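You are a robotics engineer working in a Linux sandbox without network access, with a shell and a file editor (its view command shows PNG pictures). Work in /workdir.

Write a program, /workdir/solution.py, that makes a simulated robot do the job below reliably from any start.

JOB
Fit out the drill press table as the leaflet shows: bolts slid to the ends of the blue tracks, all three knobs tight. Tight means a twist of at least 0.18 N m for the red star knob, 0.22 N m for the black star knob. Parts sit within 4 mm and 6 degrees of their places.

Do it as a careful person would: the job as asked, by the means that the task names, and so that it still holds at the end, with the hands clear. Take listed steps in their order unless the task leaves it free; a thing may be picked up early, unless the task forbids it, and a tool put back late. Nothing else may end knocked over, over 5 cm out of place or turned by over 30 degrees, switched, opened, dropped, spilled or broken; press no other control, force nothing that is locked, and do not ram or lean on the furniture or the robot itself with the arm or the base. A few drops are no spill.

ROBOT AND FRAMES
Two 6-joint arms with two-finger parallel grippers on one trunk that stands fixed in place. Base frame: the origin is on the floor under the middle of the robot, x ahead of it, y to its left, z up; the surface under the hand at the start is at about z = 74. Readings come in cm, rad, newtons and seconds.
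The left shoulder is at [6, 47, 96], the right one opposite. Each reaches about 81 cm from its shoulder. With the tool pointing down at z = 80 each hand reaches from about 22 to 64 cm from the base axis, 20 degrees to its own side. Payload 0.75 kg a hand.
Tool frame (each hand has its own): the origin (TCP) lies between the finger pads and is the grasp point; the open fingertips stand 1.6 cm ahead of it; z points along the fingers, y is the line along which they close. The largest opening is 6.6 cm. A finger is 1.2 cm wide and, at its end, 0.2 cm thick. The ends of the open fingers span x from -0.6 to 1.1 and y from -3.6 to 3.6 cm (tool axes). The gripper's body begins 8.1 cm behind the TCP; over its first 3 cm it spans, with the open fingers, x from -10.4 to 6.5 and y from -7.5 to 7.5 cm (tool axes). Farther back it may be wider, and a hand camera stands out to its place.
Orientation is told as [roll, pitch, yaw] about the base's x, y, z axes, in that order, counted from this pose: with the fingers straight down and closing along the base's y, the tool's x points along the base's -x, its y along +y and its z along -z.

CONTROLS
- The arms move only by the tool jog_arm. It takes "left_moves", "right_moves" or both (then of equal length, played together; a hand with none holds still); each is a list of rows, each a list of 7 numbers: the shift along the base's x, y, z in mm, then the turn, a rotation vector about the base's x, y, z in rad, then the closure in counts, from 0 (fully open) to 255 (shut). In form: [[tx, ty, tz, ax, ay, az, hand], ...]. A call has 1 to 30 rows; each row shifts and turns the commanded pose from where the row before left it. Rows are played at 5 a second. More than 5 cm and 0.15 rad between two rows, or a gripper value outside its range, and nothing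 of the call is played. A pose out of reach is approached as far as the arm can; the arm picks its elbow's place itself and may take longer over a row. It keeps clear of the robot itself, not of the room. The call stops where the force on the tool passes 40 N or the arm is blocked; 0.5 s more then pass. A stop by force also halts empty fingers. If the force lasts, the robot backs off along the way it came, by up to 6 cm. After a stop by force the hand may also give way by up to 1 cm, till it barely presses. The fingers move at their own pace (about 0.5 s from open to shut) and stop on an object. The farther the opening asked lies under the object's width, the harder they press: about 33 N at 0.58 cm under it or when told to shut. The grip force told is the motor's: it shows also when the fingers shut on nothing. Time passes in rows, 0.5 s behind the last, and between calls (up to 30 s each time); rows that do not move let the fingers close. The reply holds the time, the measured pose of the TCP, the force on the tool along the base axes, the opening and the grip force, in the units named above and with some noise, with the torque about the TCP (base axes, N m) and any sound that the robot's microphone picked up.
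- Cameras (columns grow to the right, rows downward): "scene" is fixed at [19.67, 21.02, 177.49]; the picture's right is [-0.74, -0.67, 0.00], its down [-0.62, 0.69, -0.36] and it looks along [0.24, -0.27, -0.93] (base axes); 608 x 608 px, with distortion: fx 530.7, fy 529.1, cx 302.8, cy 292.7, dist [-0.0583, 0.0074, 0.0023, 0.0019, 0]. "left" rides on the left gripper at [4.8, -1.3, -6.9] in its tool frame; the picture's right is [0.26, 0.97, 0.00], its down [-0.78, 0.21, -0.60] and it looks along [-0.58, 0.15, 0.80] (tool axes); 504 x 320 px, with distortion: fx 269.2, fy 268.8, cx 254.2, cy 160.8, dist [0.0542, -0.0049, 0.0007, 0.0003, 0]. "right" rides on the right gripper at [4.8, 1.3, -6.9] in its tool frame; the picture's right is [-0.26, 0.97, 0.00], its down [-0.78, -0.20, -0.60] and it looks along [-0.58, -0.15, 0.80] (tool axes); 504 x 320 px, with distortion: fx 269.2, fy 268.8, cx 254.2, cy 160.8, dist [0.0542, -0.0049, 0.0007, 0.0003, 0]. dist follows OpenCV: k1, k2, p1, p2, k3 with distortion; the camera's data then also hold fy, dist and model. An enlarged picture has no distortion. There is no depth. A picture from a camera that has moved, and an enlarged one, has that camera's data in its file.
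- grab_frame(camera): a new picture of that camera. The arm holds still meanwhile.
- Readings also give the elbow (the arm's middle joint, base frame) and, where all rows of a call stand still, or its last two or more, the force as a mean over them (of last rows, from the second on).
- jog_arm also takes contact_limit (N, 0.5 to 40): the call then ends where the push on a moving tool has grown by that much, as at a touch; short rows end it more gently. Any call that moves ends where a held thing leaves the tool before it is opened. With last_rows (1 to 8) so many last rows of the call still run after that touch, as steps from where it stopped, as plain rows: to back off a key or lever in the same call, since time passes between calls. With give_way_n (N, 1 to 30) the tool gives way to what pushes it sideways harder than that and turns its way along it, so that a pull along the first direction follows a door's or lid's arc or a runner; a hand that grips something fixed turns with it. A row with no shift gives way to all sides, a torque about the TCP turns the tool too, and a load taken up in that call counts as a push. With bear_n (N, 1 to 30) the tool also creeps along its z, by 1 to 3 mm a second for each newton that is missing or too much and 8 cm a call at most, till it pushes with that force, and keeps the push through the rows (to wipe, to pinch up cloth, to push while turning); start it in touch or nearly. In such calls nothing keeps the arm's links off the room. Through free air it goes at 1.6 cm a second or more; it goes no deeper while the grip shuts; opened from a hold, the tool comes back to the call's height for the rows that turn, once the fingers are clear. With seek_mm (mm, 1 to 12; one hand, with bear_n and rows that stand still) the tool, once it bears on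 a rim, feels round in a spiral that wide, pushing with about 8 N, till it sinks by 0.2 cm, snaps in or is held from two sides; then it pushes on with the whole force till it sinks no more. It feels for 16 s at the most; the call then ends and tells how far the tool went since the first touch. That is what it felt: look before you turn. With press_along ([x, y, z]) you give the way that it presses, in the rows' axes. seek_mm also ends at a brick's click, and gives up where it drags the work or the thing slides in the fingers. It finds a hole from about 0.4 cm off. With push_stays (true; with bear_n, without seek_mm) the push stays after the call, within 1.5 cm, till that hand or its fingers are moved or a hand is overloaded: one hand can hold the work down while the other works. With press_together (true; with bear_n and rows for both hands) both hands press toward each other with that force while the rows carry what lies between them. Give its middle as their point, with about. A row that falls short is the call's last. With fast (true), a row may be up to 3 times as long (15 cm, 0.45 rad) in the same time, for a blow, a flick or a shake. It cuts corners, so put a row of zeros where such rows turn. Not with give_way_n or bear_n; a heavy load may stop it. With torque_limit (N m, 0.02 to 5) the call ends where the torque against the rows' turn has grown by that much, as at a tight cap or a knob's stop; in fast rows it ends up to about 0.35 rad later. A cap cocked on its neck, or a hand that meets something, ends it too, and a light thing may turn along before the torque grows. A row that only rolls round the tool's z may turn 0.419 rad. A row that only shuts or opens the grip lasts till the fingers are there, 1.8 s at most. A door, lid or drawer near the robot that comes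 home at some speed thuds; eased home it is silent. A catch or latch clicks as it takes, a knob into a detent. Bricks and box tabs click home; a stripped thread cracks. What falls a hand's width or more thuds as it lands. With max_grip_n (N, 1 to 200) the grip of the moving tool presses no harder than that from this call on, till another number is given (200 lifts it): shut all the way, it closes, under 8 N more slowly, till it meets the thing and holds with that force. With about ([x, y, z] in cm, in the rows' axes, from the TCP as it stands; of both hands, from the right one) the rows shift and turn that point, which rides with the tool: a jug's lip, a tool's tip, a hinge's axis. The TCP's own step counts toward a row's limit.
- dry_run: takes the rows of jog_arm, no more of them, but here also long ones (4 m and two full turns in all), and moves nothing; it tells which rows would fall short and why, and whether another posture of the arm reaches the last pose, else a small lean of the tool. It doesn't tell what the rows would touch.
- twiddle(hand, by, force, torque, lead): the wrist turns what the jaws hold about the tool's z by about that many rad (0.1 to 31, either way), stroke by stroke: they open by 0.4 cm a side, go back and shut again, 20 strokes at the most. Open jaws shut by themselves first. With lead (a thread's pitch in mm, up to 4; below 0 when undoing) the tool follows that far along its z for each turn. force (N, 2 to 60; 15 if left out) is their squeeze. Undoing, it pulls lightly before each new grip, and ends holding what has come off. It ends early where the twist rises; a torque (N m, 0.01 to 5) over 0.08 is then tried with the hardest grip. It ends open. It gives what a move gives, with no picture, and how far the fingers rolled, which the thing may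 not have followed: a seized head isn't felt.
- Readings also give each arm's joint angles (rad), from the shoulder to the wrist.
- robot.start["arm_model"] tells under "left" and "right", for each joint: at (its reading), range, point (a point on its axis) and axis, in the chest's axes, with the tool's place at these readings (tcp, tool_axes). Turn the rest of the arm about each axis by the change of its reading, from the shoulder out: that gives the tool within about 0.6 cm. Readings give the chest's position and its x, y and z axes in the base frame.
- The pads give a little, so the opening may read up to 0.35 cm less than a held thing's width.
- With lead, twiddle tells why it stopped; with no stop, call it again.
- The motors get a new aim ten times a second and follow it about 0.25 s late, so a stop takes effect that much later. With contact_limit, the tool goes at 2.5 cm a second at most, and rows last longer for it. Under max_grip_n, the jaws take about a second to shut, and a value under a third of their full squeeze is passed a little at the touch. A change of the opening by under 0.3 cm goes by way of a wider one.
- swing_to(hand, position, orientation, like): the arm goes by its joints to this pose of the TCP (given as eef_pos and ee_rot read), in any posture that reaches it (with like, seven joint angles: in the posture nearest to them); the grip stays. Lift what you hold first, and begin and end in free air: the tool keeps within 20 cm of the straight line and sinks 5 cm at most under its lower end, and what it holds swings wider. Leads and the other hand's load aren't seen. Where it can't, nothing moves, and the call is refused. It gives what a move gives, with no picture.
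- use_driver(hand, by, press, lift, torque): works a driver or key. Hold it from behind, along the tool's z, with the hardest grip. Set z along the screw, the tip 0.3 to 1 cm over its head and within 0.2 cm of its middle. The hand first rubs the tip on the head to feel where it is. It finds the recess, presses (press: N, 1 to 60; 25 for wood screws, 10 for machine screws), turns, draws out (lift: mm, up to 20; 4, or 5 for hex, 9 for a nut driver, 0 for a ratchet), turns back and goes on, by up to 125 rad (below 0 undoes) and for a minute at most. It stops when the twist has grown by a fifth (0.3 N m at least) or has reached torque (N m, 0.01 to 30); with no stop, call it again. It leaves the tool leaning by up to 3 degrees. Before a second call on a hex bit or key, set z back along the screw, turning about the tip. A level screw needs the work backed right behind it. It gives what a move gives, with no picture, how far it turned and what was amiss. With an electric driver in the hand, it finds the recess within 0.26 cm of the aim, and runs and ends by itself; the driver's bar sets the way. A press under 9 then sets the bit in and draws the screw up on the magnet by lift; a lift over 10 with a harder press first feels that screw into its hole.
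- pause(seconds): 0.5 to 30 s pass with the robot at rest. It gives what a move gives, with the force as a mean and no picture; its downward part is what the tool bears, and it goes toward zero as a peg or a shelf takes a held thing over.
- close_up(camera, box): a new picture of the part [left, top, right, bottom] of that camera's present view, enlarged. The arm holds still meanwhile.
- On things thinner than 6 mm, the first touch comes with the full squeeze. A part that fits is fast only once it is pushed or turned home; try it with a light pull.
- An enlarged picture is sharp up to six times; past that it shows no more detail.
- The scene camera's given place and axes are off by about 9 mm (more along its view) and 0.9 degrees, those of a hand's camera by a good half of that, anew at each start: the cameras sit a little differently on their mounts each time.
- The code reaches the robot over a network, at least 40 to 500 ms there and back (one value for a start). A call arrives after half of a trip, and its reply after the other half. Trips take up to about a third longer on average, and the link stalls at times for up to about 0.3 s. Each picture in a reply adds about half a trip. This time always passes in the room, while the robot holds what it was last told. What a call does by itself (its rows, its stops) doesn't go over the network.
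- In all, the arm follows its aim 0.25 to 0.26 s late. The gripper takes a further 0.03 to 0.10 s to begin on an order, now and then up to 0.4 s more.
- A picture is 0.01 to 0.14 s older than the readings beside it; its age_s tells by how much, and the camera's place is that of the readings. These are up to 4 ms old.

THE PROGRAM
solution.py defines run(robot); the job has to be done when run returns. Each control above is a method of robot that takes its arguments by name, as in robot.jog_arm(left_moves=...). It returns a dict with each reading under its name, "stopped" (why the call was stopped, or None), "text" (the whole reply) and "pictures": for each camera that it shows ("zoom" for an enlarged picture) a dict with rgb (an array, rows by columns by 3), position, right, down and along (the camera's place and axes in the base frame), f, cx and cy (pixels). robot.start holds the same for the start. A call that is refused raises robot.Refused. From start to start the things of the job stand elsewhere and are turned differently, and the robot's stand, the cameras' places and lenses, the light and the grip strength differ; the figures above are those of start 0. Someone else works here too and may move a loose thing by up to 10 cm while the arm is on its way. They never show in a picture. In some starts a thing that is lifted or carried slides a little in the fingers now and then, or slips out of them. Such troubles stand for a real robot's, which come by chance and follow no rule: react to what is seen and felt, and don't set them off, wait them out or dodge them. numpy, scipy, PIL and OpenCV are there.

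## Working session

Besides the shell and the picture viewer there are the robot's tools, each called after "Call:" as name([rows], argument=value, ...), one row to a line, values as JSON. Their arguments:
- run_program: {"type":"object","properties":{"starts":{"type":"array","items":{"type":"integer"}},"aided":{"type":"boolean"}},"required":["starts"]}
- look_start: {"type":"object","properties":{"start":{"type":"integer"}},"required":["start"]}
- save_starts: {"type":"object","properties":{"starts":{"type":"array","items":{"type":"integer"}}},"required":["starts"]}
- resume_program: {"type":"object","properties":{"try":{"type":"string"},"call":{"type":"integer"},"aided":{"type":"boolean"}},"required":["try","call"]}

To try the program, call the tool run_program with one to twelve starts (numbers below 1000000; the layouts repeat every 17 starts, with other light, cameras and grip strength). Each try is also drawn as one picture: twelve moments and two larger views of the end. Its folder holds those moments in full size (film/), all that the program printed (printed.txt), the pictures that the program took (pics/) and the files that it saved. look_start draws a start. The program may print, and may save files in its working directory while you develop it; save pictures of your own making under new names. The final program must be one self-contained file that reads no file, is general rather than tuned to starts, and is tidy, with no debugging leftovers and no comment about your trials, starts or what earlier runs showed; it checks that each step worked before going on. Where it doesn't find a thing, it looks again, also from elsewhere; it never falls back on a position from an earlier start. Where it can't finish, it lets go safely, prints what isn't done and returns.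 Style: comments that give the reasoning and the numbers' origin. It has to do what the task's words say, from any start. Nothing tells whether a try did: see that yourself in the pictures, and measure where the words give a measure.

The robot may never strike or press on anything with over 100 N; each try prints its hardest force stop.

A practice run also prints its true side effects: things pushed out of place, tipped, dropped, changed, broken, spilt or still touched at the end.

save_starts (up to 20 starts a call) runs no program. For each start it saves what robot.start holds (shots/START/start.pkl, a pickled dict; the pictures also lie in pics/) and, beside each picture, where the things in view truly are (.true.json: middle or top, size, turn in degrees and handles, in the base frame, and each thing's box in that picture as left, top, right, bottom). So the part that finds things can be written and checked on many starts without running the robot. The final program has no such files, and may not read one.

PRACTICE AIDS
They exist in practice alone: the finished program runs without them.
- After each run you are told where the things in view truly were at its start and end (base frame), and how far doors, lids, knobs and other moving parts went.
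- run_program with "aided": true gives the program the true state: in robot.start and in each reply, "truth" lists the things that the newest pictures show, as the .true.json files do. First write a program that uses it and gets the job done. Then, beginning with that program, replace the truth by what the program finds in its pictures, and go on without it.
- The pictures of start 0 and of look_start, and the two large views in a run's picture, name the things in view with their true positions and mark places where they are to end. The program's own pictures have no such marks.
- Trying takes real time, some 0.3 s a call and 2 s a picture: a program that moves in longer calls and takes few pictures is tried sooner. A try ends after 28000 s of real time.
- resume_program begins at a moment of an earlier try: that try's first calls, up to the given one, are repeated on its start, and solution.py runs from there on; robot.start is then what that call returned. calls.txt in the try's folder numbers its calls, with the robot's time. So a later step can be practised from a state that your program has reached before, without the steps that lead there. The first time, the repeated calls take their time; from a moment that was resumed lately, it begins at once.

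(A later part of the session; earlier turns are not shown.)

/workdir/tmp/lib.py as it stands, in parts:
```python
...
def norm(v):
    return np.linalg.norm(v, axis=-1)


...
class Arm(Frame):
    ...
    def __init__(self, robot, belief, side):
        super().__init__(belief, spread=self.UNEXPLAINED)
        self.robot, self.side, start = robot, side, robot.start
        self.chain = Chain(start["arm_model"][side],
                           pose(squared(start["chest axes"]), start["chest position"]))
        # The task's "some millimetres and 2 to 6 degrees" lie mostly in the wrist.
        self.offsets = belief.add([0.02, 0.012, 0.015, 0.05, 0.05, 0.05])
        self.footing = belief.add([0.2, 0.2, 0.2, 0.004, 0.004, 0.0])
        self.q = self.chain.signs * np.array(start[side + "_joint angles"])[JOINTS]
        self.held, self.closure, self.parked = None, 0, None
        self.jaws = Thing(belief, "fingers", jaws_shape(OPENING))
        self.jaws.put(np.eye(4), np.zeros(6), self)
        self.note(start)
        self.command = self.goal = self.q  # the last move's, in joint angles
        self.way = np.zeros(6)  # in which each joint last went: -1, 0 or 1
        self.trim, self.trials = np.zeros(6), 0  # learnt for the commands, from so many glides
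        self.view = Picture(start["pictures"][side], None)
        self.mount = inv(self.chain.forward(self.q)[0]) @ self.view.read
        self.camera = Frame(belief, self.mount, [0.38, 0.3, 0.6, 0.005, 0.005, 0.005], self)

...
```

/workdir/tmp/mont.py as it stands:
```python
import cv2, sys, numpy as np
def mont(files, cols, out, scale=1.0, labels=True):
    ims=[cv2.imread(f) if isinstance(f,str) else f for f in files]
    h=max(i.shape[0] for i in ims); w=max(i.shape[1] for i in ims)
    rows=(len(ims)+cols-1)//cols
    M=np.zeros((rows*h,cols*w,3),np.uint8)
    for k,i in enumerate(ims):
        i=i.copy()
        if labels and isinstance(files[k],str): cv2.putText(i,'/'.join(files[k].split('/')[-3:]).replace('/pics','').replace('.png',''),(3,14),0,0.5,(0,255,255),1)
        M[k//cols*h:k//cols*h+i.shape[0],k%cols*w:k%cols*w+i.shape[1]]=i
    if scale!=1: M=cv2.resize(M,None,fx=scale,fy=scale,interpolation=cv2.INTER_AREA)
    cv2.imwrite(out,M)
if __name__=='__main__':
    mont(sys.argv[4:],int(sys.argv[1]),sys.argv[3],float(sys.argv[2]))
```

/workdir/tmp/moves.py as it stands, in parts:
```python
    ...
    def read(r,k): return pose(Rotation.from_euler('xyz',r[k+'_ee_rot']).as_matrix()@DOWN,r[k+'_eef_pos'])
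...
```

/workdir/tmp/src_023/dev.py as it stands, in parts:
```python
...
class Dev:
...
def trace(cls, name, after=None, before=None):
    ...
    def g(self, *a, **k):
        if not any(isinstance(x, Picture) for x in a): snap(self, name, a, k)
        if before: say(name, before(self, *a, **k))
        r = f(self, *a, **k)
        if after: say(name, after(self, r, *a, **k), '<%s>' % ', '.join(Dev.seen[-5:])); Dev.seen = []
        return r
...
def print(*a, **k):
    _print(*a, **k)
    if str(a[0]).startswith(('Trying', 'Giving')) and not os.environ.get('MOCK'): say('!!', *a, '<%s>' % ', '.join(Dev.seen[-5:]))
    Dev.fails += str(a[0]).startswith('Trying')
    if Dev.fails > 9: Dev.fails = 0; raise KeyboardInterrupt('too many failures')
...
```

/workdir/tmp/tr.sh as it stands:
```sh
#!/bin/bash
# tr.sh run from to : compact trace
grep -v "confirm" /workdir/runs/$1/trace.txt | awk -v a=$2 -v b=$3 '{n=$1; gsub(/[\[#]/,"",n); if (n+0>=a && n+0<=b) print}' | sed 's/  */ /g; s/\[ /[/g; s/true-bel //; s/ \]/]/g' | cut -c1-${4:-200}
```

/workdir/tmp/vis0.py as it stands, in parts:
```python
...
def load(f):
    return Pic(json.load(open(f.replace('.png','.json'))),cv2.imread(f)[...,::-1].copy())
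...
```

```bash
cd /workdir && tmp/tr.sh 023_start313 308 435 215; echo; tmp/tr.sh 023_start311 349 410 215; cat tmp/lg.py
```

```text
[317 t543] grasp right black knob True gap 3.56 lean 0 miss [0.07 -0.03 0.1] <black 1.00, black 0.93, black 0.80>
[321 t549] watch miss [-0.36 0.07 3.95] [0. 0. -0.] hand [-0.02 -0.05 -0.12] F [-1. -4. 6.] [0.06 -0.06 0.05] y-0 tilt 2 <black 0.70 0.72 0.74, table 0.68 0.68>
[324 t556] watch miss [-0.01 -0.07 0.77] [0. 0. -0.] hand [-0.02 -0.05 -0.13] F [4. 5. 6.] [0.08 -0.06 0.13] y-0 tilt 2 <black 0.78 0.80, table 0.73 0.73>
[326 t559] watch miss [-0.05 0.15 -0.01] [0. 0. -0.] hand [-0.02 -0.04 -0.14] F [2. 5. 6.] [0.07 -0.06 0.11] y0 tilt 2 <black 0.71 0.72 0.72, table 0.70 0.71>
[333 t567] inspect False [9.7 -13.21 -3.79] black knob bel [0.11 -6.96 3.5] y150 t0.0 | [-0.07 0.06 -0.] y-0 tilt 0 <table 0.79, table 0.74, black 0.76 0.79>
[333 t567] set_aside black knob bel [0.11 -6.96 3.5] y150 t0.0 | [-0.07 0.06 -0.] y-0 tilt 0 <>
[346 t597] grasp left black knob True gap 3.57 lean 0 miss [0.09 -0.14 -0.05] <table 0.82, black 0.89, table 0.76 0.76, black 0.85, black 0.72>
[350 t602] watch miss [-0.26 -0.17 3.75] [-0. 1. 0.] hand [-0.15 0.01 0.03] F [-10. 9. -4.] [0.05 0. 0.01] y-0 tilt 3 <black 0.65 0.65 0.66 0.66, table 1.00, fence 0.98, bolt -1.00>
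[352 t606] watch miss [-0.05 -0.04 1.34] [0. 0. -0.] hand [-0.14 0.01 0.02] F [3. -4. 5.] [0.03 -0.01 0.12] y-1 tilt 2 <black 0.74 0.74, table 1.00, fence 0.79, bolt -1.00>
[354 t610] watch miss [0.02 0.07 0.61] [-0. -0. -0.] hand [-0.14 0.01 0.01] F [2. -3. 6.] [0.06 -0.07 0.05] y-0 tilt 1 <black 0.81, table 1.00, fence 0.80, bolt -1.00>
[357 t619] watch miss [-0.02 -0.39 0.64] [-3. 1. 0.] hand [-0.15 0.01 0.03] F [6. -8. -11.] [0.19 0.16 0.43] y-0 tilt 1 <black 0.60 0.58 0.60 0.59, table 0.79, fence 0.41 0.25, bolt -1.00>
 #360 jog_arm stops so far: 2, the hardest at 40 N | stopped in row 11 (left hand): the force on the tool passed its limit at 40 N (the readings are from after the stop); the commanded pose is now the measured one
 #362 jog_arm stops so far: 3, the hardest at 40 N | stopped in row 18 (left hand): the force on the tool passed its limit at 40 N (the readings are from after the stop); the commanded pose is now the measured one
[365 t634] watch miss [0.47 0.08 1.94] [-2. 2. 0.] hand [-0.15 0.01 0.04] F [13. -16. -19.] [0.21 -0.22 0.42] y1 tilt 5 <black 0.63 0.64 0.61 0.65, table 0.40 0.78, fence 0.65 0.80, bolt -1.00>
 #366 jog_arm stops so far: 4, the hardest at 40 N | stopped in row 4 (left hand): the force on the tool passed its limit at 40 N (the readings are from after the stop); the commanded pose is now the measured one
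[367 t638] !! Trying again: the table is not where it was. <black 0.71 0.75 0.74, table 0.13 0.47>
[367 t638] recover doubted ['table']
 #370 swing_to stops so far: 5, the hardest at 40 N | stopped (left hand): the force on the tool passed its limit at 40 N (the readings are from after the stop); the commanded pose is now the measured one
 #371 jog_arm stops so far: 6, the hardest at 40 N | stopped in row 4 (left hand): the force on the tool passed its limit at 40 N (the readings are from after the stop); the commanded pose is now the measured one
 #374 jog_arm stops so far: 7, the hardest at 40 N | stopped in row 4 (left hand): the force on the tool passed its limit at 40 N (the readings are from after the stop); the commanded pose is now the measured one
[383 t670] recognise table False <black 0.71 0.75 0.74, table 0.13 0.47, table 0.14 0.16, table 0.07 0.22>
[387 t680] relocate table bel [-0. -0. 1.2] y0 t0.0 | [0. 0. -0.] y0 tilt 0 <hardw 0.99, stop 0.87, black 1.00, red k 0.61>
[390 t690] watch miss [-0.08 1.06 4.71] [-0. 1. 0.] hand [-0.32 -0.09 0.01] F [-13. 12. -0.] [0.08 0.22 0.05] y-1 tilt 2 <black 0.15 0.44 0.51 0.42 0.60, table 0.45 0.35, fence -1.00 0.73, bolt -1.00>
[392 t696] watch miss [-0.03 -0.08 1.44] [0. -0. 0.] hand [-0.32 -0.09 0.02] F [3. -2. 7.] [0.06 0.23 0.02] y-1 tilt 1 <black 0.70 0.71 0.73, table 1.00, fence 0.83, bolt -1.00>
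[394 t700] watch miss [-0.02 0.11 0.62] [-0. -0. -0.] hand [-0.34 -0.09 0.04] F [3. -3. 7.] [0.04 0.16 0.05] y-1 tilt 2 <black 0.66 0.71 0.71 0.73, table 0.93, fence 0.84, bolt -1.00>
[397 t712] watch miss [-0.29 -0.34 0.6] [-3. 1. 0.] hand [-0.36 -0.09 0.06] F [-1. -1. -15.] [0.06 0. 0.16] y0 tilt 0 <black 0.57 0.56 0.53 0.57 0.52, table 0.78 0.82, fence 0.43 0.33, bolt -1.00>
[401 t724] !! Trying again: the table is not where it was. <black 0.57 0.58 0.58 0.58 0.55, table 0.29 0.32>
[401 t724] recover doubted ['table']
[402 t728] recognise table False <black 0.57 0.58 0.58 0.58 0.55, table 0.29 0.32>
[405 t736] relocate table bel [-0. -0. 1.2] y-0 t0.0 | [-0. 0. -0.] y0 tilt 0 <hardw 0.99, stop 0.87, black 1.00, red k 0.61>
[408 t744] watch miss [0. 0.19 4.76] [1. -0. 0.] hand [-0.34 -0.1 0.09] F [-13. 8. 1.] [-0.08 -0.18 0.01] y-1 tilt 2 <black 0.57 0.61 0.62 0.59 0.63, table 0.85, fence 0.88, bolt -1.00>
[410 t749] watch miss [0.04 -0.08 1.35] [0. -0. 0.] hand [-0.34 -0.1 0.09] F [1. -2. 5.] [-0.1 -0.13 0.02] y0 tilt 2 <black 0.70 0.73 0.74, table 1.00, fence 0.84, bolt -1.00>
[412 t752] watch miss [-0.04 0. 0.72] [0. 0. -0.] hand [-0.34 -0.11 0.1] F [3. -3. 6.] [-0.1 -0.21 0.05] y0 tilt 2 <black 0.69 0.73 0.75, table 1.00, fence 0.83, bolt -1.00>
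[415 t762] watch miss [-0.06 -0.7 0.39] [-5. 0. 0.] hand [-0.35 -0.11 0.11] F [2. -2. -14.] [0.13 0.07 0.39] y-0 tilt 2 <black 0.55 0.53 0.61 0.59 0.62, table 0.79, fence 0.44 0.40, bolt -1.00>
[419 t774] watch miss [-0.57 -0.4 3.34] [-2. 1. 0.] hand [-0.34 -0.11 0.15] F [16. -11. -12.] [0.97 -0.25 0.03] y-0 tilt 5 <black 0.56 0.63 0.60 0.63 0.64, table 0.38 0.39, fence 0.60 0.61, bolt -1.00>
[422 t782] watch miss [0.15 -0.03 0.95] [-1. -0. -0.] hand [-0.36 -0.11 0.19] F [4. 0. -1.] [-0.01 -0.42 0.22] y1 tilt 2 <black 0.72 0.72 0.73, table 0.79, fence 0.80, bolt -1.00>
[424 t786] watch miss [0.13 0.03 0.69] [-0. -0. -0.] hand [-0.38 -0.11 0.2] F [3. -1. 2.] [-0.03 -0.49 0.08] y0 tilt 2 <black 0.64 0.71 0.72 0.73, table 0.75 0.64, fence 0.86, bolt -1.00>
[427 t798] watch miss [-0.19 -0.94 0.67] [-2. 0. 0.] hand [-0.39 -0.11 0.22] F [-1. 1. -18.] [-0.11 -0.14 0.2] y-0 tilt 1 <black 0.54 0.58 0.55 0.55 0.57, table 0.85, fence 0.35 0.64, bolt -1.00>
[431 t809] !! Trying again: the table is not where it was. <black 0.54 0.61 0.64 0.60 0.60, table 0.36 0.37>
[431 t809] recover doubted ['table']
[432 t813] recognise table False <black 0.54 0.61 0.64 0.60 0.60, table 0.36 0.37>
 #434 heard: thud
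[435 t820] relocate table bel [0. 0. 1.2] y0 t0.0 | [-0. -0. -0.] y0 tilt 0 <hardw 0.99, stop 0.87, black 1.00, red k 0.56>

[349 t652] inspect False [9.55 -12.85 -3.82] black knob bel [0.12 -6.62 3.5] y150 t0.0 | [0.06 0.01 -0.] y0 tilt 0 <table 0.76 0.76, table 0.85, black 0.83>
[349 t652] set_aside black knob bel [0.12 -6.62 3.5] y150 t0.0 | [0.06 0.01 -0.] y0 tilt 0 <>
[362 t683] grasp left black knob True gap 3.54 lean 0 miss [0.02 -0.03 0.22] <table 0.86, black 0.83, table 0.83, black 0.82, black 0.75>
[366 t688] watch miss [-0.17 0.12 4.54] [-0. 1. 0.] hand [-0.04 0.01 -0.21] F [1. -2. -8.] [-0.05 -0.19 0.08] y-2 tilt 1 <black 0.67 0.68 0.68, table 0.96, fence 0.98, bolt -1.00>
[369 t696] watch miss [-0.19 0.01 1.52] [-0. 0. 0.] hand [-0.03 0.01 -0.22] F [4. -4. 7.] [-0.11 -0.09 -0.] y-1 tilt 1 <black 0.65 0.62 0.64 0.65, table 1.00, fence 0.77 0.77, bolt -1.00>
[371 t701] watch miss [-0.11 0.04 0.64] [-0. -0. -0.] hand [-0.03 0.01 -0.22] F [3. -5. 5.] [-0.09 -0.18 -0.02] y-1 tilt 1 <black 0.69 0.73 0.71, table 1.00, fence 0.79, bolt -1.00>
[374 t711] watch miss [-0.22 -0.37 0.43] [-2. 0. 0.] hand [-0.04 0.01 -0.23] F [-8. 8. -14.] [0.03 0.1 0.29] y-0 tilt 0 <black 0.57 0.57 0.57 0.58 0.58, table 0.67 0.70, fence 0.37 0.40, bolt -1.00>
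 #377 jog_arm stops so far: 1, the hardest at 40 N | stopped in row 4 (left hand): the force on the tool passed its limit at 40 N (the readings are from after the stop); the commanded pose is now the measured one
[380 t725] watch miss [0.03 -0.19 2.64] [-2. 2. 0.] hand [-0.04 0.01 -0.22] F [8. -10. -17.] [0.46 0.43 0.18] y-2 tilt 5 <black 0.59 0.61 0.58 0.62 0.60, table 0.37 0.30, fence 0.72 0.71, bolt -1.00>
[383 t733] watch miss [-0.48 0.14 0.65] [-1. 1. 0.] hand [-0.04 0.02 -0.23] F [9. -10. -4.] [0.68 0.03 0.27] y-1 tilt 3 <black 0.64 0.63 0.65 0.62, table 0.26 -1.00, fence 0.64 0.64, bolt -1.00>
[385 t739] !! Trying again: the table is not where it was. <black 0.66 0.63 0.64 0.63, table 0.24 -1.00>
[385 t739] recover doubted ['table']
 #388 swing_to stops so far: 2, the hardest at 40 N | stopped (left hand): the force on the tool passed its limit at 40 N (the readings are from after the stop); the commanded pose is now the measured one
 #389 jog_arm stops so far: 3, the hardest at 40 N | stopped in row 4 (left hand): the force on the tool passed its limit at 40 N (the readings are from after the stop); the commanded pose is now the measured one
 #392 jog_arm stops so far: 4, the hardest at 40 N | stopped in row 4 (left hand): the force on the tool passed its limit at 40 N (the readings are from after the stop); the commanded pose is now the measured one
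[402 t776] recognise table False <black 0.66 0.63 0.64 0.63, table 0.24 -1.00, table 0.15 0.20, table 0.21 0.20>
[406 t786] relocate table bel [0. 0. 1.2] y-0 t0.0 | [-0. 0. -0.] y0 tilt 0 <hardw 1.00, stop 0.87, black 1.00, red k 0.88>
[409 t796] watch miss [-0.32 -0.09 4.71] [1. 2. -0.] hand [-0.08 0.09 -0.24] F [-16. 16. 1.] [-0.01 0.23 0.12] y-1 tilt 1 <black 0.43 0.51 0.55 0.54 0.59, table 1.00, fence 0.96, bolt -1.00>
"""lg.py run from to side names..: readings and truth per call"""
import pickle,sys,numpy as np
L=pickle.load(open('/workdir/runs/%s/log.pkl'%sys.argv[1],'rb')); s=sys.argv[4]
for i in range(int(sys.argv[2]),int(sys.argv[3])+1):
    n,k,d=L[i]
    if s+'_eef_pos' not in d: print(i,n); continue
    t=' '.join('%s%s y%.0f t%s'%(x['name'][:3],x['centre'],x['yaw'],x['tilt']) for x in d.get('truth',[]) if any(w in x['name'] for w in sys.argv[5:]))
    print(i,n[:5],len(k.get(s+'_moves',[])),d[s+'_eef_pos'],np.round(d[s+'_force']).astype(int),d[s+'_finger_gap'],t,(d.get('stopped') or '')[:20])
```

```bash
cd /workdir && cat > tmp/lq.py <<'EOF'
"""lq.py run from to side names..: joints, torque and truth per call"""
import pickle,sys,numpy as np
L=pickle.load(open('/workdir/runs/%s/log.pkl'%sys.argv[1],'rb')); s=sys.argv[4]
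for i in range(int(sys.argv[2]),int(sys.argv[3])+1):
    n,k,d=L[i]
    if s+'_eef_pos' not in d: continue
    t=' '.join('%s%s y%.0f t%s'%(x['name'][:3],x['centre'],x['yaw'],x['tilt']) for x in d.get('truth',[]) if any(w in x['name'] for w in sys.argv[5:]) and np.linalg.norm(np.array(x['centre'])-d[s+'_eef_pos'])<16)
    print(i,len(k.get(s+'_moves',[])),np.round(d[s+'_eef_pos'],1),np.round(np.array(d[s+'_joint angles'])[[0,1,3,4,5,6]],2),np.round(d[s+'_force']).astype(int),np.round(d[s+'_torque'],1),t.replace(', ',' '),(d.get('stopped') or '')[:8])
EOF
python3 tmp/lq.py 023_start313 351 374 left 'press table' black wide; python3 tmp/lq.py 023_start311 368 392 left 'press table' black
```

```text
351 9 [42.3  7.9 84.1] [ 0.82  0.82  1.02 -0.    1.38  0.19] [ 3 -4  5] [0.4 0.2 0. ] dri[35.6 -2.0 75.2] y-92 t0 wid[42.2 7.3 80.1] y-53 t0 bla[42.1 7.3 82.8] y-153 t2 
353 10 [42.3  7.8 83.3] [0.82 0.83 1.03 0.   1.35 0.2 ] [ 2 -3  6] [ 0.4  0.2 -0. ] dri[35.6 -2.0 75.2] y-92 t0 wid[42.1 7.3 80.1] y-53 t0 bla[42.1 7.2 82.0] y-152 t1 
355 22 [42.5  7.6 83.2] [ 0.82  0.83  1.04  0.01  1.33 -2.62] [ 12 -14   8] [0.1 0.1 0. ] dri[35.6 -2.0 75.2] y-92 t0 wid[42.0 7.2 80.1] y-52 t0 bla[42.0 7.1 81.9] y47 t2 
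356 4 [42.3  7.6 83.7] [ 0.82  0.83  1.02  0.02  1.36 -2.62] [  6  -8 -11] [0.  0.2 0. ] dri[35.6 -2.0 75.4] y-92 t1 wid[42.0 7.1 80.4] y-52 t1 bla[41.9 7.1 82.4] y47 t1 
358 3 [42.   7.7 85.5] [ 0.82  0.83  0.96  0.02  1.46 -2.62] [  2  -5 -20] [-0.3 -0.4 -0. ] dri[35.4 -1.8 76.5] y-91 t5 wid[41.4 7.2 82.3] y-51 t5 bla[41.5 7.2 84.2] y47 t2 
359 0 [42.   7.7 85.6] [ 0.82  0.83  0.96  0.02  1.46 -2.62] [  4  -7 -13] [-0.3 -0.2  0. ] dri[35.4 -1.8 76.5] y-91 t5 wid[41.5 7.2 82.3] y-51 t5 bla[41.5 7.2 84.2] y47 t2 
360 28 [41.9  7.8 85.3] [ 0.82  0.83  0.97  0.02  1.45 -1.75] [ 1 -2 -2] [0.3 0.1 0. ] dri[35.3 -1.7 76.3] y-91 t5 wid[41.3 7.5 82.0] y-51 t5 bla[41.4 7.2 84.0] y96 t5 stopped 
361 0 [41.8  7.8 85.3] [ 0.82  0.83  0.97  0.02  1.45 -1.75] [ 5 -4 -2] [ 0.3  0.3 -0. ] dri[35.3 -1.7 76.3] y-91 t5 wid[41.3 7.5 82.0] y-51 t5 bla[41.4 7.2 83.9] y96 t5 
362 21 [41.7  8.1 85. ] [ 0.83  0.82  0.99  0.    1.45 -0.11] [ 1 -1 -2] [0.1 0.2 0.1] dri[35.2 -1.5 76.1] y-90 t4 wid[41.2 7.6 81.7] y-51 t4 bla[41.4 7.5 83.6] y-170 t6 stopped 
363 0 [41.7  8.2 85. ] [ 0.83  0.82  0.99  0.    1.45 -0.11] [ 6 -6 -3] [ 0.3  0.2 -0. ] dri[35.2 -1.5 76.1] y-90 t4 wid[41.2 7.6 81.7] y-51 t4 bla[41.4 7.5 83.6] y-170 t5 
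364 8 [41.7  8.1 85. ] [0.83 0.82 0.99 0.   1.45 0.2 ] [ 13 -16 -19] [-0.3 -0.1 -0. ] dri[35.2 -1.5 76.2] y-90 t4 wid[41.3 7.6 81.7] y-51 t4 bla[41.5 7.6 83.7] y-153 t5 
366 9 [40.8  8.8 83.4] [ 0.84  0.81  1.08 -0.02  1.39  0.24] [-17  20  -4] [-0.3 -0.4 -0. ] dri[34.8 -1.1 75.2] y-89 t0 wid[40.6 8.4 80.1] y-49 t0 bla[40.6 8.2 82.0] y-151 t3 stopped 
368 0 [40.8  8.8 83.4] [ 0.84  0.81  1.07 -0.02  1.4   0.24] [-15  16  -2] [-0.3 -0.3  0. ] dri[34.8 -1.1 75.2] y-89 t0 wid[40.6 8.4 80.1] y-49 t0 bla[40.6 8.2 82.0] y-151 t3 
369 5 [40.5  8.8 85.4] [ 0.84  0.81  1.   -0.01  1.5   0.24] [ 14 -17 -25] [-0.4 -0.4 -0. ] dri[34.6 -0.9 76.5] y-87 t5 wid[40.2 8.3 82.2] y-48 t5 bla[40.3 8.2 84.1] y-151 t6 
370 0 [40.4  8.9 85.3] [ 0.84  0.81  1.01 -0.01  1.5   0.24] [-6  7 -4] [ 0.1 -0.1 -0. ] dri[34.5 -0.9 76.3] y-87 t5 wid[40.1 8.5 82.0] y-48 t5 bla[40.2 8.3 83.9] y-151 t6 stopped 
371 30 [40.8 10.2 84.6] [ 0.82  0.81  1.04 -0.01  1.49  0.23] [-17  18  -6] [ 0.2 -0.  -0. ] dri[35.1 0.4 75.9] y-87 t3 wid[40.5 9.9 81.3] y-48 t3 bla[40.6 9.7 83.2] y-151 t5 stopped 
372 4 [40.9  9.4 87.4] [ 0.83  0.81  0.94 -0.01  1.6   0.24] [  1  -2 -20] [-0.  -0.5 -0. ] dri[35.1 0.0 77.6] y-87 t10 wid[40.6 9.0 84.1] y-49 t10 bla[40.7 8.9 86.0] y-151 t6 
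373 0 [40.4 10.  86.3] [ 0.82  0.81  0.98 -0.01  1.58  0.23] [ 18 -22  -8] [0.2 0.2 0. ] dri[34.7 0.4 76.9] y-86 t7 wid[40.0 9.8 83.0] y-48 t7 bla[40.1 9.5 84.9] y-151 t7 
374 30 [41.5 12.6 85.2] [ 0.77  0.8   1.04 -0.    1.56  0.22] [-13  12  -4] [-0.1 -0.3 -0. ] dri[36.8 5.2 75.2] y-88 t0 wid[42.5 14.7 80.1] y-51 t0 bla[41.2 12.2 83.8] y-150 t5 stopped 
368 10 [42.6  6.7 84. ] [ 0.84  0.83  1.   -0.01  1.34  0.2 ] [ 4 -4  7] [ 0.4  0.2 -0. ] dri[35.8 -2.8 75.2] y-94 t0 bla[42.6 6.3 82.9] y-155 t1 
370 10 [42.7  6.6 83.1] [ 0.84  0.84  1.01 -0.    1.32  0.2 ] [ 3 -5  5] [0.2 0.1 0. ] dri[35.8 -2.8 75.2] y-94 t0 bla[42.6 6.3 82.0] y-155 t1 
372 22 [42.7  6.5 82.9] [ 0.83  0.84  1.02  0.    1.31 -2.62] [-12  12   2] [-0.4 -0.3  0.1] dri[35.8 -2.8 75.2] y-94 t0 bla[42.5 6.3 81.9] y45 t0 
373 4 [42.5  6.7 83. ] [ 0.83  0.84  1.01  0.01  1.32 -2.62] [ -8   8 -14] [-0.3 -0.4  0. ] dri[35.6 -2.7 75.2] y-94 t0 bla[42.3 6.4 82.1] y45 t0 
375 4 [42.   6.9 85. ] [ 0.83  0.84  0.95  0.01  1.44 -2.62] [  2  -3 -20] [-0.2 -0.3  0.1] dri[35.3 -2.4 76.4] y-92 t5 bla[41.8 6.7 84.0] y45 t2 
376 0 [42.1  6.9 85. ] [ 0.83  0.84  0.95  0.01  1.43 -2.62] [ 23 -26 -10] [0.2 0.4 0. ] dri[35.4 -2.4 76.4] y-92 t5 bla[41.9 6.7 84.0] y45 t2 
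377 30 [42.   7.  84.8] [ 0.83  0.84  0.96  0.01  1.43 -2.49] [-14  14  -6] [-0.4 -0.3  0.1] dri[35.4 -2.3 76.2] y-92 t4 bla[41.8 6.7 83.7] y52 t2 stopped 
378 0 [42.   7.  84.7] [ 0.84  0.84  0.96  0.01  1.43 -2.49] [ 2 -2 -3] [0.3 0.3 0. ] dri[35.4 -2.3 76.2] y-92 t4 bla[41.8 6.7 83.7] y52 t2 
379 28 [42.3  6.6 85.2] [ 0.84  0.84  0.95 -0.01  1.42  0.2 ] [  8 -10 -17] [-0.2 -0.3 -0.1] dri[35.5 -2.4 76.5] y-92 t5 bla[42.2 6.3 84.2] y-154 t5 
381 9 [42.2  7.  83. ] [ 0.84  0.83  1.03 -0.01  1.32  0.22] [ 16 -18   5] [ 0.5  0.2 -0. ] dri[35.5 -2.3 75.2] y-92 t0 bla[42.1 6.6 82.0] y-154 t4 
382 10 [42.4  6.8 83.3] [ 0.84  0.83  1.03 -0.01  1.32  0.21] [  9 -10  -4] [0.3 0.1 0. ] dri[35.6 -2.4 75.3] y-93 t1 bla[42.3 6.5 82.3] y-154 t3 
384 11 [42.4  6.8 83. ] [ 0.84  0.83  1.05 -0.02  1.29  0.22] [ 17 -17   4] [ 0.7  0.2 -0.1] dri[35.6 -2.3 75.2] y-93 t0 bla[42.3 6.5 82.0] y-153 t4 
386 0 [42.5  6.8 83. ] [ 0.84  0.83  1.05 -0.02  1.29  0.22] [ 12 -12   3] [ 0.6  0.2 -0.1] dri[35.6 -2.3 75.2] y-93 t0 bla[42.4 6.5 82.0] y-153 t4 
387 5 [41.6  7.2 84.4] [ 0.84  0.83  1.   -0.01  1.4   0.22] [ 15 -20 -28] [-0.4 -0.4  0.1] dri[35.0 -2.0 76.0] y-90 t3 bla[41.6 6.9 83.4] y-153 t5 
388 0 [41.7  7.2 84.5] [ 0.84  0.82  1.   -0.01  1.4   0.22] [-6  7 -4] [-0.2 -0.2  0. ] dri[35.0 -2.0 76.1] y-90 t4 bla[41.6 6.9 83.5] y-153 t5 stopped 
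389 30 [42.5  8.8 84.1] [ 0.81  0.83  1.02 -0.01  1.4   0.22] [-22  24  -6] [-0.2 -0.4 -0.1] dri[35.8 -0.4 75.8] y-91 t2 bla[42.4 8.5 83.0] y-152 t5 stopped 
390 4 [42.2  8.3 86.2] [ 0.82  0.83  0.94 -0.01  1.5   0.22] [  6  -7 -22] [-0.  -0.6 -0.1] dri[35.6 -0.7 77.1] y-90 t8 bla[42.1 8.0 85.2] y-152 t6 
391 0 [42.   8.6 85.6] [ 0.82  0.82  0.97 -0.01  1.48  0.22] [ 20 -25 -10] [0.1 0.2 0. ] dri[35.4 -0.5 76.8] y-90 t6 bla[41.8 8.3 84.6] y-152 t6 
392 30 [43.3 10.8 85.7] [ 0.77  0.81  1.   -0.    1.49  0.2 ] [-18  16  -1] [ 0.2 -0.1 -0.1] dri[36.6 1.9 75.2] y-91 t0 bla[43.1 10.6 84.7] y-150 t6 stopped 
```

```bash
cd /workdir && cat > tmp/t17.py <<'EOF'
import pickle,glob,re,numpy as np
rows=[]
for run in sorted(glob.glob('runs/019_*')+glob.glob('runs/02[0-9]_*')):
    try: L=pickle.load(open(run+'/log.pkl','rb'))
    except Exception: continue
    W={int(m[1]):m for m in re.finditer(r'\[(\d+) t\d+\] watch miss \[([^\]]*)\].*<(.*)>',open(run+'/trace.txt').read())}
    for i,(n,k,d) in enumerate(L[:-6]):
        if 'torque_limit' in k and L[i+2][0]=='close_up' and i+2 in W:
            s='left' if 'left_moves' in k else 'right'; m=np.array(W[i+2][2].split(),float); a,b,c=(L[j][2] for j in (i,i+1,i+3))
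            red='red' in W[i+2][3]; entry=0.82 if red else 0.73
            rise=b[s+'_eef_pos'][2]-a[s+'_eef_pos'][2]; dz=sum(r[2] for r in L[i+3][1].get(s+'_moves',[[0,0,1]]))
            rows.append((run[5:].replace('_start','/'),i,'R' if red else 'B',np.hypot(*m[:2]),m[2]-entry,rise,b[s+'_force'][2],dz<0,c[s+'_eef_pos'][2]-a[s+'_eef_pos'][2],c[s+'_force'][2],max([x['tilt'] for x in c.get('truth',[]) if 'press table' in x['name']]+[-1]),W[i+2][3][-50:]))
P=np.array([r[3:7] for r in rows if r[7]]); print(len(P),'positive; percentiles 0,10,50,90,97,100 of lateral, height, rise, Fz'); print(np.percentile(P,[0,10,50,90,97,100],axis=0).T.round(2))
for r in rows:
    if not r[7]: print('%s #%d %s lat %.2f h %.2f rise %.2f Fz %.0f %s | next rise %.1f Fz %.0f tilt %s %s'%r)
EOF
python3 tmp/t17.py
```

```text
64 positive; percentiles 0,10,50,90,97,100 of lateral, height, rise, Fz
[[ 1.000e-02  5.000e-02  1.400e-01  2.500e-01  3.100e-01  3.400e-01]
 [-3.800e-01 -3.000e-01 -1.600e-01 -6.000e-02  1.000e-02  2.800e-01]
 [ 0.000e+00  8.000e-02  1.700e-01  3.300e-01  4.800e-01  5.900e-01]
 [-1.860e+01 -1.700e+01 -1.485e+01 -1.320e+01 -1.289e+01 -7.700e+00]]
022/208 #759 R lat 0.44 h 0.57 rise 0.56 Fz -9 False | next rise 3.0 Fz -10 tilt 0 red k 0.77 0.79, table 0.79, fence 0.75 0.75
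022/208 #771 R lat 0.45 h 0.54 rise 0.56 Fz -10 False | next rise 3.1 Fz -10 tilt 0 red k 0.81, table 0.80, fence 0.77 0.76
022/212 #884 R lat 0.48 h 0.56 rise 0.63 Fz -9 False | next rise 3.4 Fz -10 tilt 0 red k 0.76 0.76, table 0.80, fence 0.59 0.61
022/212 #895 R lat 0.36 h 0.87 rise 0.93 Fz -8 False | next rise 3.5 Fz -9 tilt 0 red k 0.81, table 0.82, fence 0.52 0.52
022/239 #468 B lat 0.31 h 0.90 rise 1.05 Fz -6 False | next rise 1.1 Fz -1 tilt 0 0.60 0.61 0.62, table 0.91, fence 0.97, bolt -1.00
022/239 #479 B lat 0.30 h 0.69 rise 0.78 Fz -8 False | next rise 4.2 Fz -9 tilt 0 0.70 0.71 0.71, table 0.87, fence 0.83, bolt -1.00
023/311 #372 B lat 0.43 h -0.30 rise 0.14 Fz -14 False | next rise 2.1 Fz -20 tilt 5 0.58, table 0.67 0.70, fence 0.37 0.40, bolt -1.00
023/313 #355 B lat 0.39 h -0.09 rise 0.44 Fz -11 False | next rise 2.3 Fz -20 tilt 5 0.60 0.59, table 0.79, fence 0.41 0.25, bolt -1.00
023/313 #395 B lat 0.45 h -0.13 rise 0.13 Fz -15 False | next rise 2.7 Fz -21 tilt 6 0.52, table 0.78 0.82, fence 0.43 0.33, bolt -1.00
023/313 #413 B lat 0.70 h -0.34 rise 0.15 Fz -14 False | next rise 2.8 Fz -21 tilt 7 0.59 0.62, table 0.79, fence 0.44 0.40, bolt -1.00
023/313 #425 B lat 0.96 h -0.06 rise 0.22 Fz -18 False | next rise 3.0 Fz -21 tilt 7 0.55 0.57, table 0.85, fence 0.35 0.64, bolt -1.00
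023/313 #521 B lat 0.38 h -0.45 rise 0.12 Fz -15 False | next rise 2.8 Fz -20 tilt 6 0.64 0.61, table 0.78, fence 0.52 0.40, bolt -1.00
023/313 #533 B lat 0.91 h -0.57 rise 0.22 Fz -18 False | next rise 3.5 Fz -21 tilt 7 0.65 0.64, table 0.82, fence 0.01 0.17, bolt -1.00
```

```bash
cd /workdir && ls runs/023_start313/o035[2-9]* runs/023_start313/o036[5]* runs/023_start311/o037[14]*; python3 tmp/mont.py 3 1 tmp/w/m.png runs/023_start313/o0354* runs/023_start313/o0357* runs/023_start313/o0397* runs/023_start311/o0371* runs/023_start311/o0374* runs/023_start313/o0427*
```

```text
runs/023_start311/o0371_7.jpg
runs/023_start311/o0374_8.jpg
runs/023_start313/o0352_6.jpg
runs/023_start313/o0354_7.jpg
runs/023_start313/o0357_8.jpg
runs/023_start313/o0365_9.jpg
```

View /workdir/tmp/w/m.png

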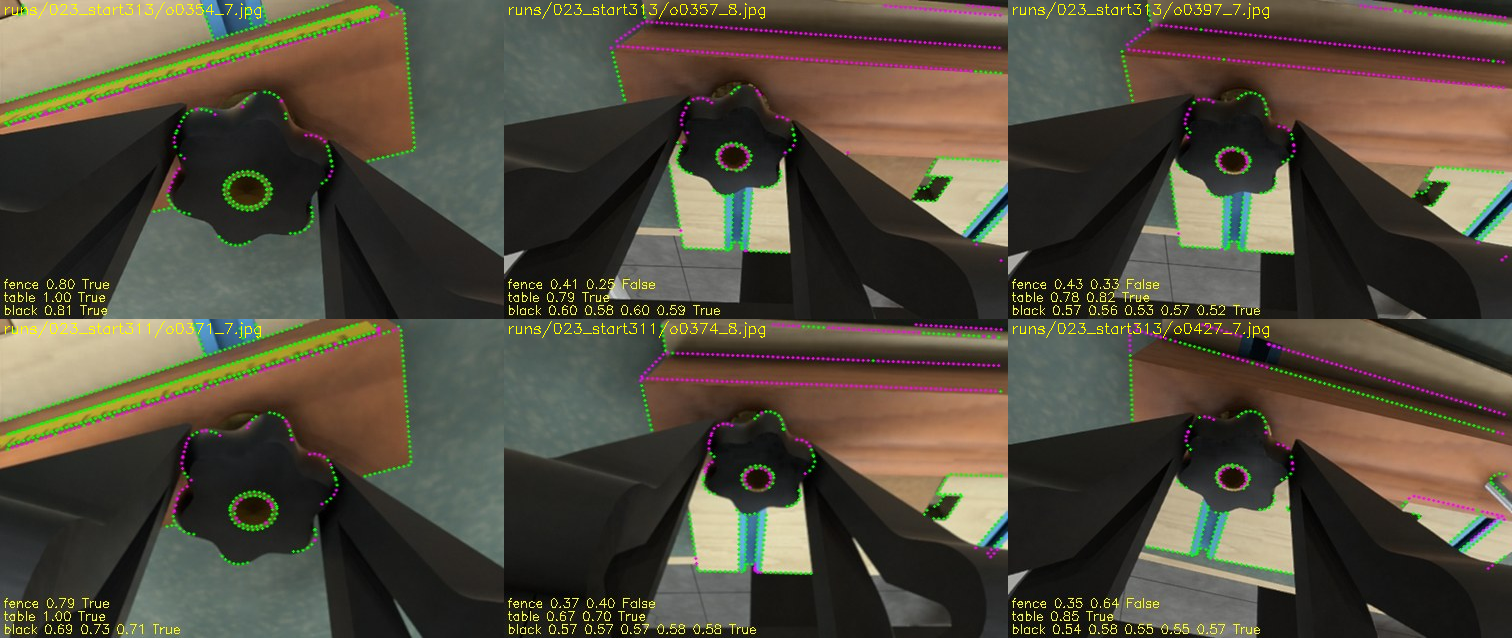

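```bash
cd /workdir && cat > tmp/t18.py <<'EOF'
import pickle,glob,re,numpy as np
np.set_printoptions(suppress=True,precision=2,linewidth=160)
rows=[];names=[]
for run in sorted(glob.glob('runs/019_*')+glob.glob('runs/02[0-9]_*')):
    try: L=pickle.load(open(run+'/log.pkl','rb'))
    except Exception: continue
    W={int(m[1]):m for m in re.finditer(r'\[(\d+) t\d+\] watch miss \[([^\]]*)\].*<(.*)>',open(run+'/trace.txt').read())}
    for i,(n,k,d) in enumerate(L[:-12]):
        if 'torque_limit' in k and L[i+2][0]=='close_up' and i+2 in W:
            s='left' if 'left_moves' in k else 'right'; m=np.array(W[i+2][2].split(),float); g=lambda j,w:L[j][2][s+w][2]
            if sum(r[2] for r in L[i+3][1].get(s+'_moves',[[0,0,1]]))>0: continue
            if s+'_force' not in L[i+6][2] or s+'_force' not in L[i-4][2]: continue
            rows.append((g(i+1,'_eef_pos')-g(i,'_eef_pos'),m[2]-.75,g(i+1,'_force'),g(i+6,'_eef_pos')-g(i+5,'_eef_pos'),g(i+6,'_force'),g(i-4,'_force'))); names.append((run,i))
P=np.array(rows); print('rise, h, Fz | free rise of 1.6, Fz | Fz going down'); print(np.percentile(P,[0,3,10,50,90,97,100],axis=0).T)
print('caught - free',np.percentile(P[:,2]-P[:,4],[0,3,10,50,90,97,100])); print(np.corrcoef(P.T)[2:,2:])
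for j in np.argsort(-P[:,0])[:4]: print(names[j],P[j])
EOF
python3 tmp/t18.py
```

```text
rise, h, Fz | free rise of 1.6, Fz | Fz going down
[[  0.     0.01   0.08   0.17   0.33   0.48   0.59]
 [ -0.37  -0.32  -0.26  -0.16  -0.08  -0.01   0.35]
 [-18.6  -17.5  -17.   -14.85 -13.2  -12.89  -7.7 ]
 [  1.24   1.29   1.37   1.51   1.74   1.83   1.93]
 [-10.   -10.    -9.7   -8.9   -7.73  -6.69  -5.8 ]
 [  2.2    3.91   4.4    5.5    6.2    6.6    7.1 ]]
caught - free [-10.    -8.86  -8.14  -6.    -4.5   -4.09  -1.9 ]
[[ 1.    0.03  0.47 -0.09]
 [ 0.03  1.    0.35 -0.25]
 [ 0.47  0.35  1.   -0.14]
 [-0.09 -0.25 -0.14  1.  ]]
('runs/019_start83', 672) [  0.59   0.35 -14.8    1.51  -9.6    6.2 ]
('runs/019_start90', 469) [  0.48  -0.12 -13.4    1.61  -8.7    5.  ]
('runs/022_start219', 532) [  0.48  -0.11 -14.     1.57  -9.6    5.7 ]
('runs/019_start100', 560) [  0.46  -0.16 -13.2    1.41  -8.8    6.4 ]
```

```bash
cd /workdir && for r in 205 210; do echo == $r; grep -v 'tighten' runs/023_start$r/trace.txt | grep 'SPILL\|stand_up\|grasp.*fallen\|!!\|relocate\|stopped\|confirm.* 1\.[2-9].$' | sed -n '/SPILL/,$p' | sed 's/ t[0-9]*\]/]/; s/  */ /g; s/<[^>]*>$//' | cut -c1-150; done
```

```text
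== 205
[301] SPILL washer share 0.77 at [ 33.76 -10.4 81.54]
[304] !! Trying again: the washer is not where it was. 
 confirm #311 washer [ 33. -13.5 74. ] 0.82 1.63
[311] relocate washer bel [ 3.34 12.23 0.13] y-170 t0.1 | true-bel [ 0. -0.01 -0.03] y-6 tilt 180 
[368] !! Trying again: the black knob is not where it was. 
 confirm #380 black knob [ 28.5 -22. 74. ] 0.91 1.68
[380] relocate black knob bel [ 6.48 21.59 1.08] y-143 t0.1 | true-bel [-0.02 -0.04 0.02] y-0 tilt 0 
[394] SPILL black knob share 0.57 at [ 29.87 -14.08 82.18]
[397] !! Trying again: the black knob is not where it was. 
 confirm #415 fallen black knob3 [ 29.99 -13.07 74. ] 0.79 1.52
[415] stand_up guise 3 on None at [ 30.29 -12.59 73.98]; true [[29.9, -12.7, 75.1], 102.0, 180]
[426] grasp right fallen black knob True gap 3.90 lean 3 miss [-0. -0.01 -0.16] 
[435] stand_up at [ 46. -48. 74.] lean [1, 2] 
 confirm #440 black knob [ 45.5 -48. 74. ] 0.59 1.29
 confirm #452 fallen black knob3 [ 45.72 -47.98 74. ] 0.88 1.67
[452] stand_up guise 3 on None at [ 46.03 -48.08 74. ]; true [[45.6, -48.0, 75.1], 30.0, 180]
[464] grasp right fallen black knob True gap 3.88 lean 39 miss [ 0.03 -0.02 -0.18] 
[474] stand_up at [ 56. -50.9 74. ] lean [1, 51] 
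 confirm #487 fallen black knob2 [ 56. -51.98 74. ] 0.75 0.27 1.46
[488] stand_up guise 2 on None at [ 56.28 -52.11 74. ]; true [[55.6, -52.1, 75.8], 180.0, 90]
[500] grasp right fallen black knob True gap 3.84 lean 39 miss [-0.04 -0.05 -0.17] 
[510] stand_up at [ 46.55 -50.84 74. ] lean [1, 39] 
 confirm #515 black knob [ 48.5 -50. 74. ] 0.90 1.80
 confirm #518 fallen black knob3 [ 48.95 -50. 74. ] 0.63 1.26
[518] relocate black knob bel [-17.9 45.53 1.04] y-169 t0.1 | true-bel [0.44 0.07 0.06] y-1 tilt 0 
[558] SPILL stop block share 0.11 at [56.48 29.75 82.62]
[561] !! Trying again: the stop block is not where it was. 
 confirm #567 fallen stop block1 [54.03 34.49 74. ] 0.66 0.42 1.30
 confirm #572 fallen stop block3 [53.69 34.88 74. ] 0.94 1.80
[572] stand_up guise 3 on None at [54.2 34.66 74. ]; true [[53.8, 34.7, 75.9], -113.0, 180]
[582] grasp left fallen stop block True gap 1.00 lean 39 miss [0.02 0.03 0.17] 
[592] stand_up at [33.66 -0.11 74. ] lean [30, 0] 
 confirm #603 fallen stop block1 [31.52 1.56 74. ] 0.62 0.30 1.22
 confirm #607 fallen stop block2 [31.02 -0.9 74. ] 0.43 0.54 1.27
 confirm #612 stop block [30.99 0.6 76.41] 0.73 1.45
 confirm #612 fallen stop block1 [30.99 0.6 76.41] 0.98 0.64 1.87
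 confirm #612 fallen stop block3 [31.49 0.1 76.41] 0.54 1.22
[612] stand_up guise 1 on table at [31.04 0.51 76.39]; true [[30.7, 0.4, 78.2], 110.0, 90]
[627] grasp left fallen stop block True gap 1.02 lean 27 miss [ 0.06 -0.01 0.11] 
[637] stand_up at [52. 18.31 74. ] lean [43, 0] 
 confirm #641 stop block [51.5 21. 74. ] 0.98 1.82
 confirm #642 fallen stop block3 [51.52 20.47 74. ] 0.53 1.23
[642] relocate stop block bel [ -9.8 -24.82 1.92] y-80 t0.1 | true-bel [-0.1 0.13 -0.02] y0 tilt 0 
[691] SPILL red knob share 0.32 at [ 56.59 -23.81 81.81]
[694] !! Trying again: the red knob is not where it was. 
 confirm #712 fallen red knob3 [ 65.39 -23.61 74. ] 0.64 1.54
[712] stand_up guise 3 on None at [ 65.42 -23.3 74.01]; true [[65.0, -23.3, 75.1], 80.0, 180]
[721] grasp right fallen red knob True gap 2.85 lean 21 miss [-0.06 0. 0.09] 
[731] stand_up at [ 52. -44. 74.] lean [0, 20] 
 confirm #736 red knob [ 52. -44.5 74. ] 0.55 1.36
 confirm #748 fallen red knob3 [ 52.36 -44.5 74. ] 0.73 1.66
[748] stand_up guise 3 on None at [ 52.33 -44.39 74.02]; true [[51.8, -44.4, 75.1], -32.0, 180]
[760] grasp right fallen red knob True gap 2.85 lean 39 miss [ 0.02 -0.03 -0.22] 
[770] stand_up at [ 58.55 -52.95 74. ] lean [0, 49] 
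 confirm #779 fallen red knob1 [ 58.16 -52.02 74. ] 0.56 0.40 1.44
[790] stand_up guise 1 on None at [ 58.03 -52.11 74.01]; true [[57.4, -52.0, 75.4], 29.0, 90]
[802] grasp right fallen red knob True gap 2.97 lean 27 miss [ 0.04 -0.09 -0.03] 
[812] stand_up at [ 54.45 -53.21 74. ] lean [0, 25] 
 confirm #821 fallen red knob1 [ 53.93 -53.98 74. ] 0.36 0.66 1.56
[823] stand_up guise 1 on None at [ 54.34 -54.06 74.01]; true [[53.7, -54.0, 75.3], -169.0, 60]
[834] grasp right fallen red knob True gap 2.86 lean 33 miss [-0.08 -0.13 0.3 ] 
[844] stand_up at [ 58.79 -42.45 74. ] lean [0, 20] 
 confirm #849 red knob [ 58. -42. 74.] 0.87 1.82
 confirm #852 fallen red knob3 [ 58.18 -41.5 74. ] 0.64 1.53
[852] relocate red knob bel [-25.58 36.03 1.06] y-171 t0.0 | true-bel [0.19 0.18 0.04] y-1 tilt 0 
== 210
[52] SPILL insert share 0.88 at [44.5 38.83 81.65]
[55] !! Trying again: the insert is not where it was. 
 confirm #61 insert [44.5 39. 74. ] 0.88 1.80
[61] relocate insert bel [ -0.12 -25.94 0.65] y-129 t0.1 | true-bel [0.15 0.02 0.05] y-0 tilt 0 
[289] SPILL fence share 0.54 at [45.17 14.76 82.46]
[292] !! Trying again: the fence is not where it was. 
 confirm #310 fence [45. 16. 76.4] 0.99 0.82 0.99 0.01 1.71
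[314] relocate fence bel [-9.67 -3.26 5.2 ] y-5 t0.2 | true-bel [-0.09 -0.08 -0. ] y0 tilt 0 
[409] SPILL black knob share 0.72 at [37.54 -6.28 81.7 ]
[412] !! Trying again: the black knob is not where it was. 
 confirm #418 black knob [35.5 -5. 74. ] 0.53 1.27
 confirm #430 fallen black knob3 [35.49 -5.14 74. ] 0.90 1.68
[430] stand_up guise 3 on None at [35.6 -4.64 73.99]; true [[35.6, -4.8, 75.1], 159.0, 180]
[439] grasp right fallen black knob True gap 3.86 lean 3 miss [-0.05 -0.12 -0.09] 
[448] stand_up at [ 38. -28. 74.] lean [1, 3] 
 confirm #453 black knob [ 37.5 -28.5 74. ] 0.55 1.30
 confirm #465 fallen black knob3 [ 37.83 -28.13 74. ] 0.95 1.78
[465] stand_up guise 3 on None at [ 38.03 -28.05 74. ]; true [[38.1, -28.0, 75.1], 120.0, 180]
[477] grasp right fallen black knob True gap 3.86 lean 39 miss [-0. -0.1 -0.22] 
[487] stand_up at [ 41.05 -27.45 74. ] lean [1, 51] 
 confirm #500 fallen black knob2 [ 41.99 -27.98 74. ] 0.81 0.21 1.56
[501] stand_up guise 2 on None at [ 42.25 -28.14 73.98]; true [[42.1, -28.2, 75.8], -120.0, 90]
[511] grasp right fallen black knob True gap 3.83 lean 39 miss [-0.06 -0.01 0.02] 
[521] stand_up at [ 40.33 -26. 74. ] lean [1, 38] 
 confirm #526 black knob [ 42.5 -26. 74. ] 0.92 1.82
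 confirm #529 fallen black knob3 [ 42.97 -26. 74. ] 0.67 1.32
[529] relocate black knob bel [ 3.18 36.61 1.06] y-165 t0.1 | true-bel [ 0.06 -0.04 0.04] y-1 tilt 0 
[599] SPILL red knob share 0.57 at [26.66 -0.36 82.05]
[602] !! Trying again: the red knob is not where it was. 
 confirm #624 red knob [25.98 -0.96 80.01] 0.83 1.74
 confirm #627 fallen red knob3 [26.51 0.1 80.01] 0.62 1.36
[627] relocate red knob bel [12.38 7.67 7.08] y-175 t0.0 | true-bel [0.09 0.14 0.02] y0 tilt 0 
```

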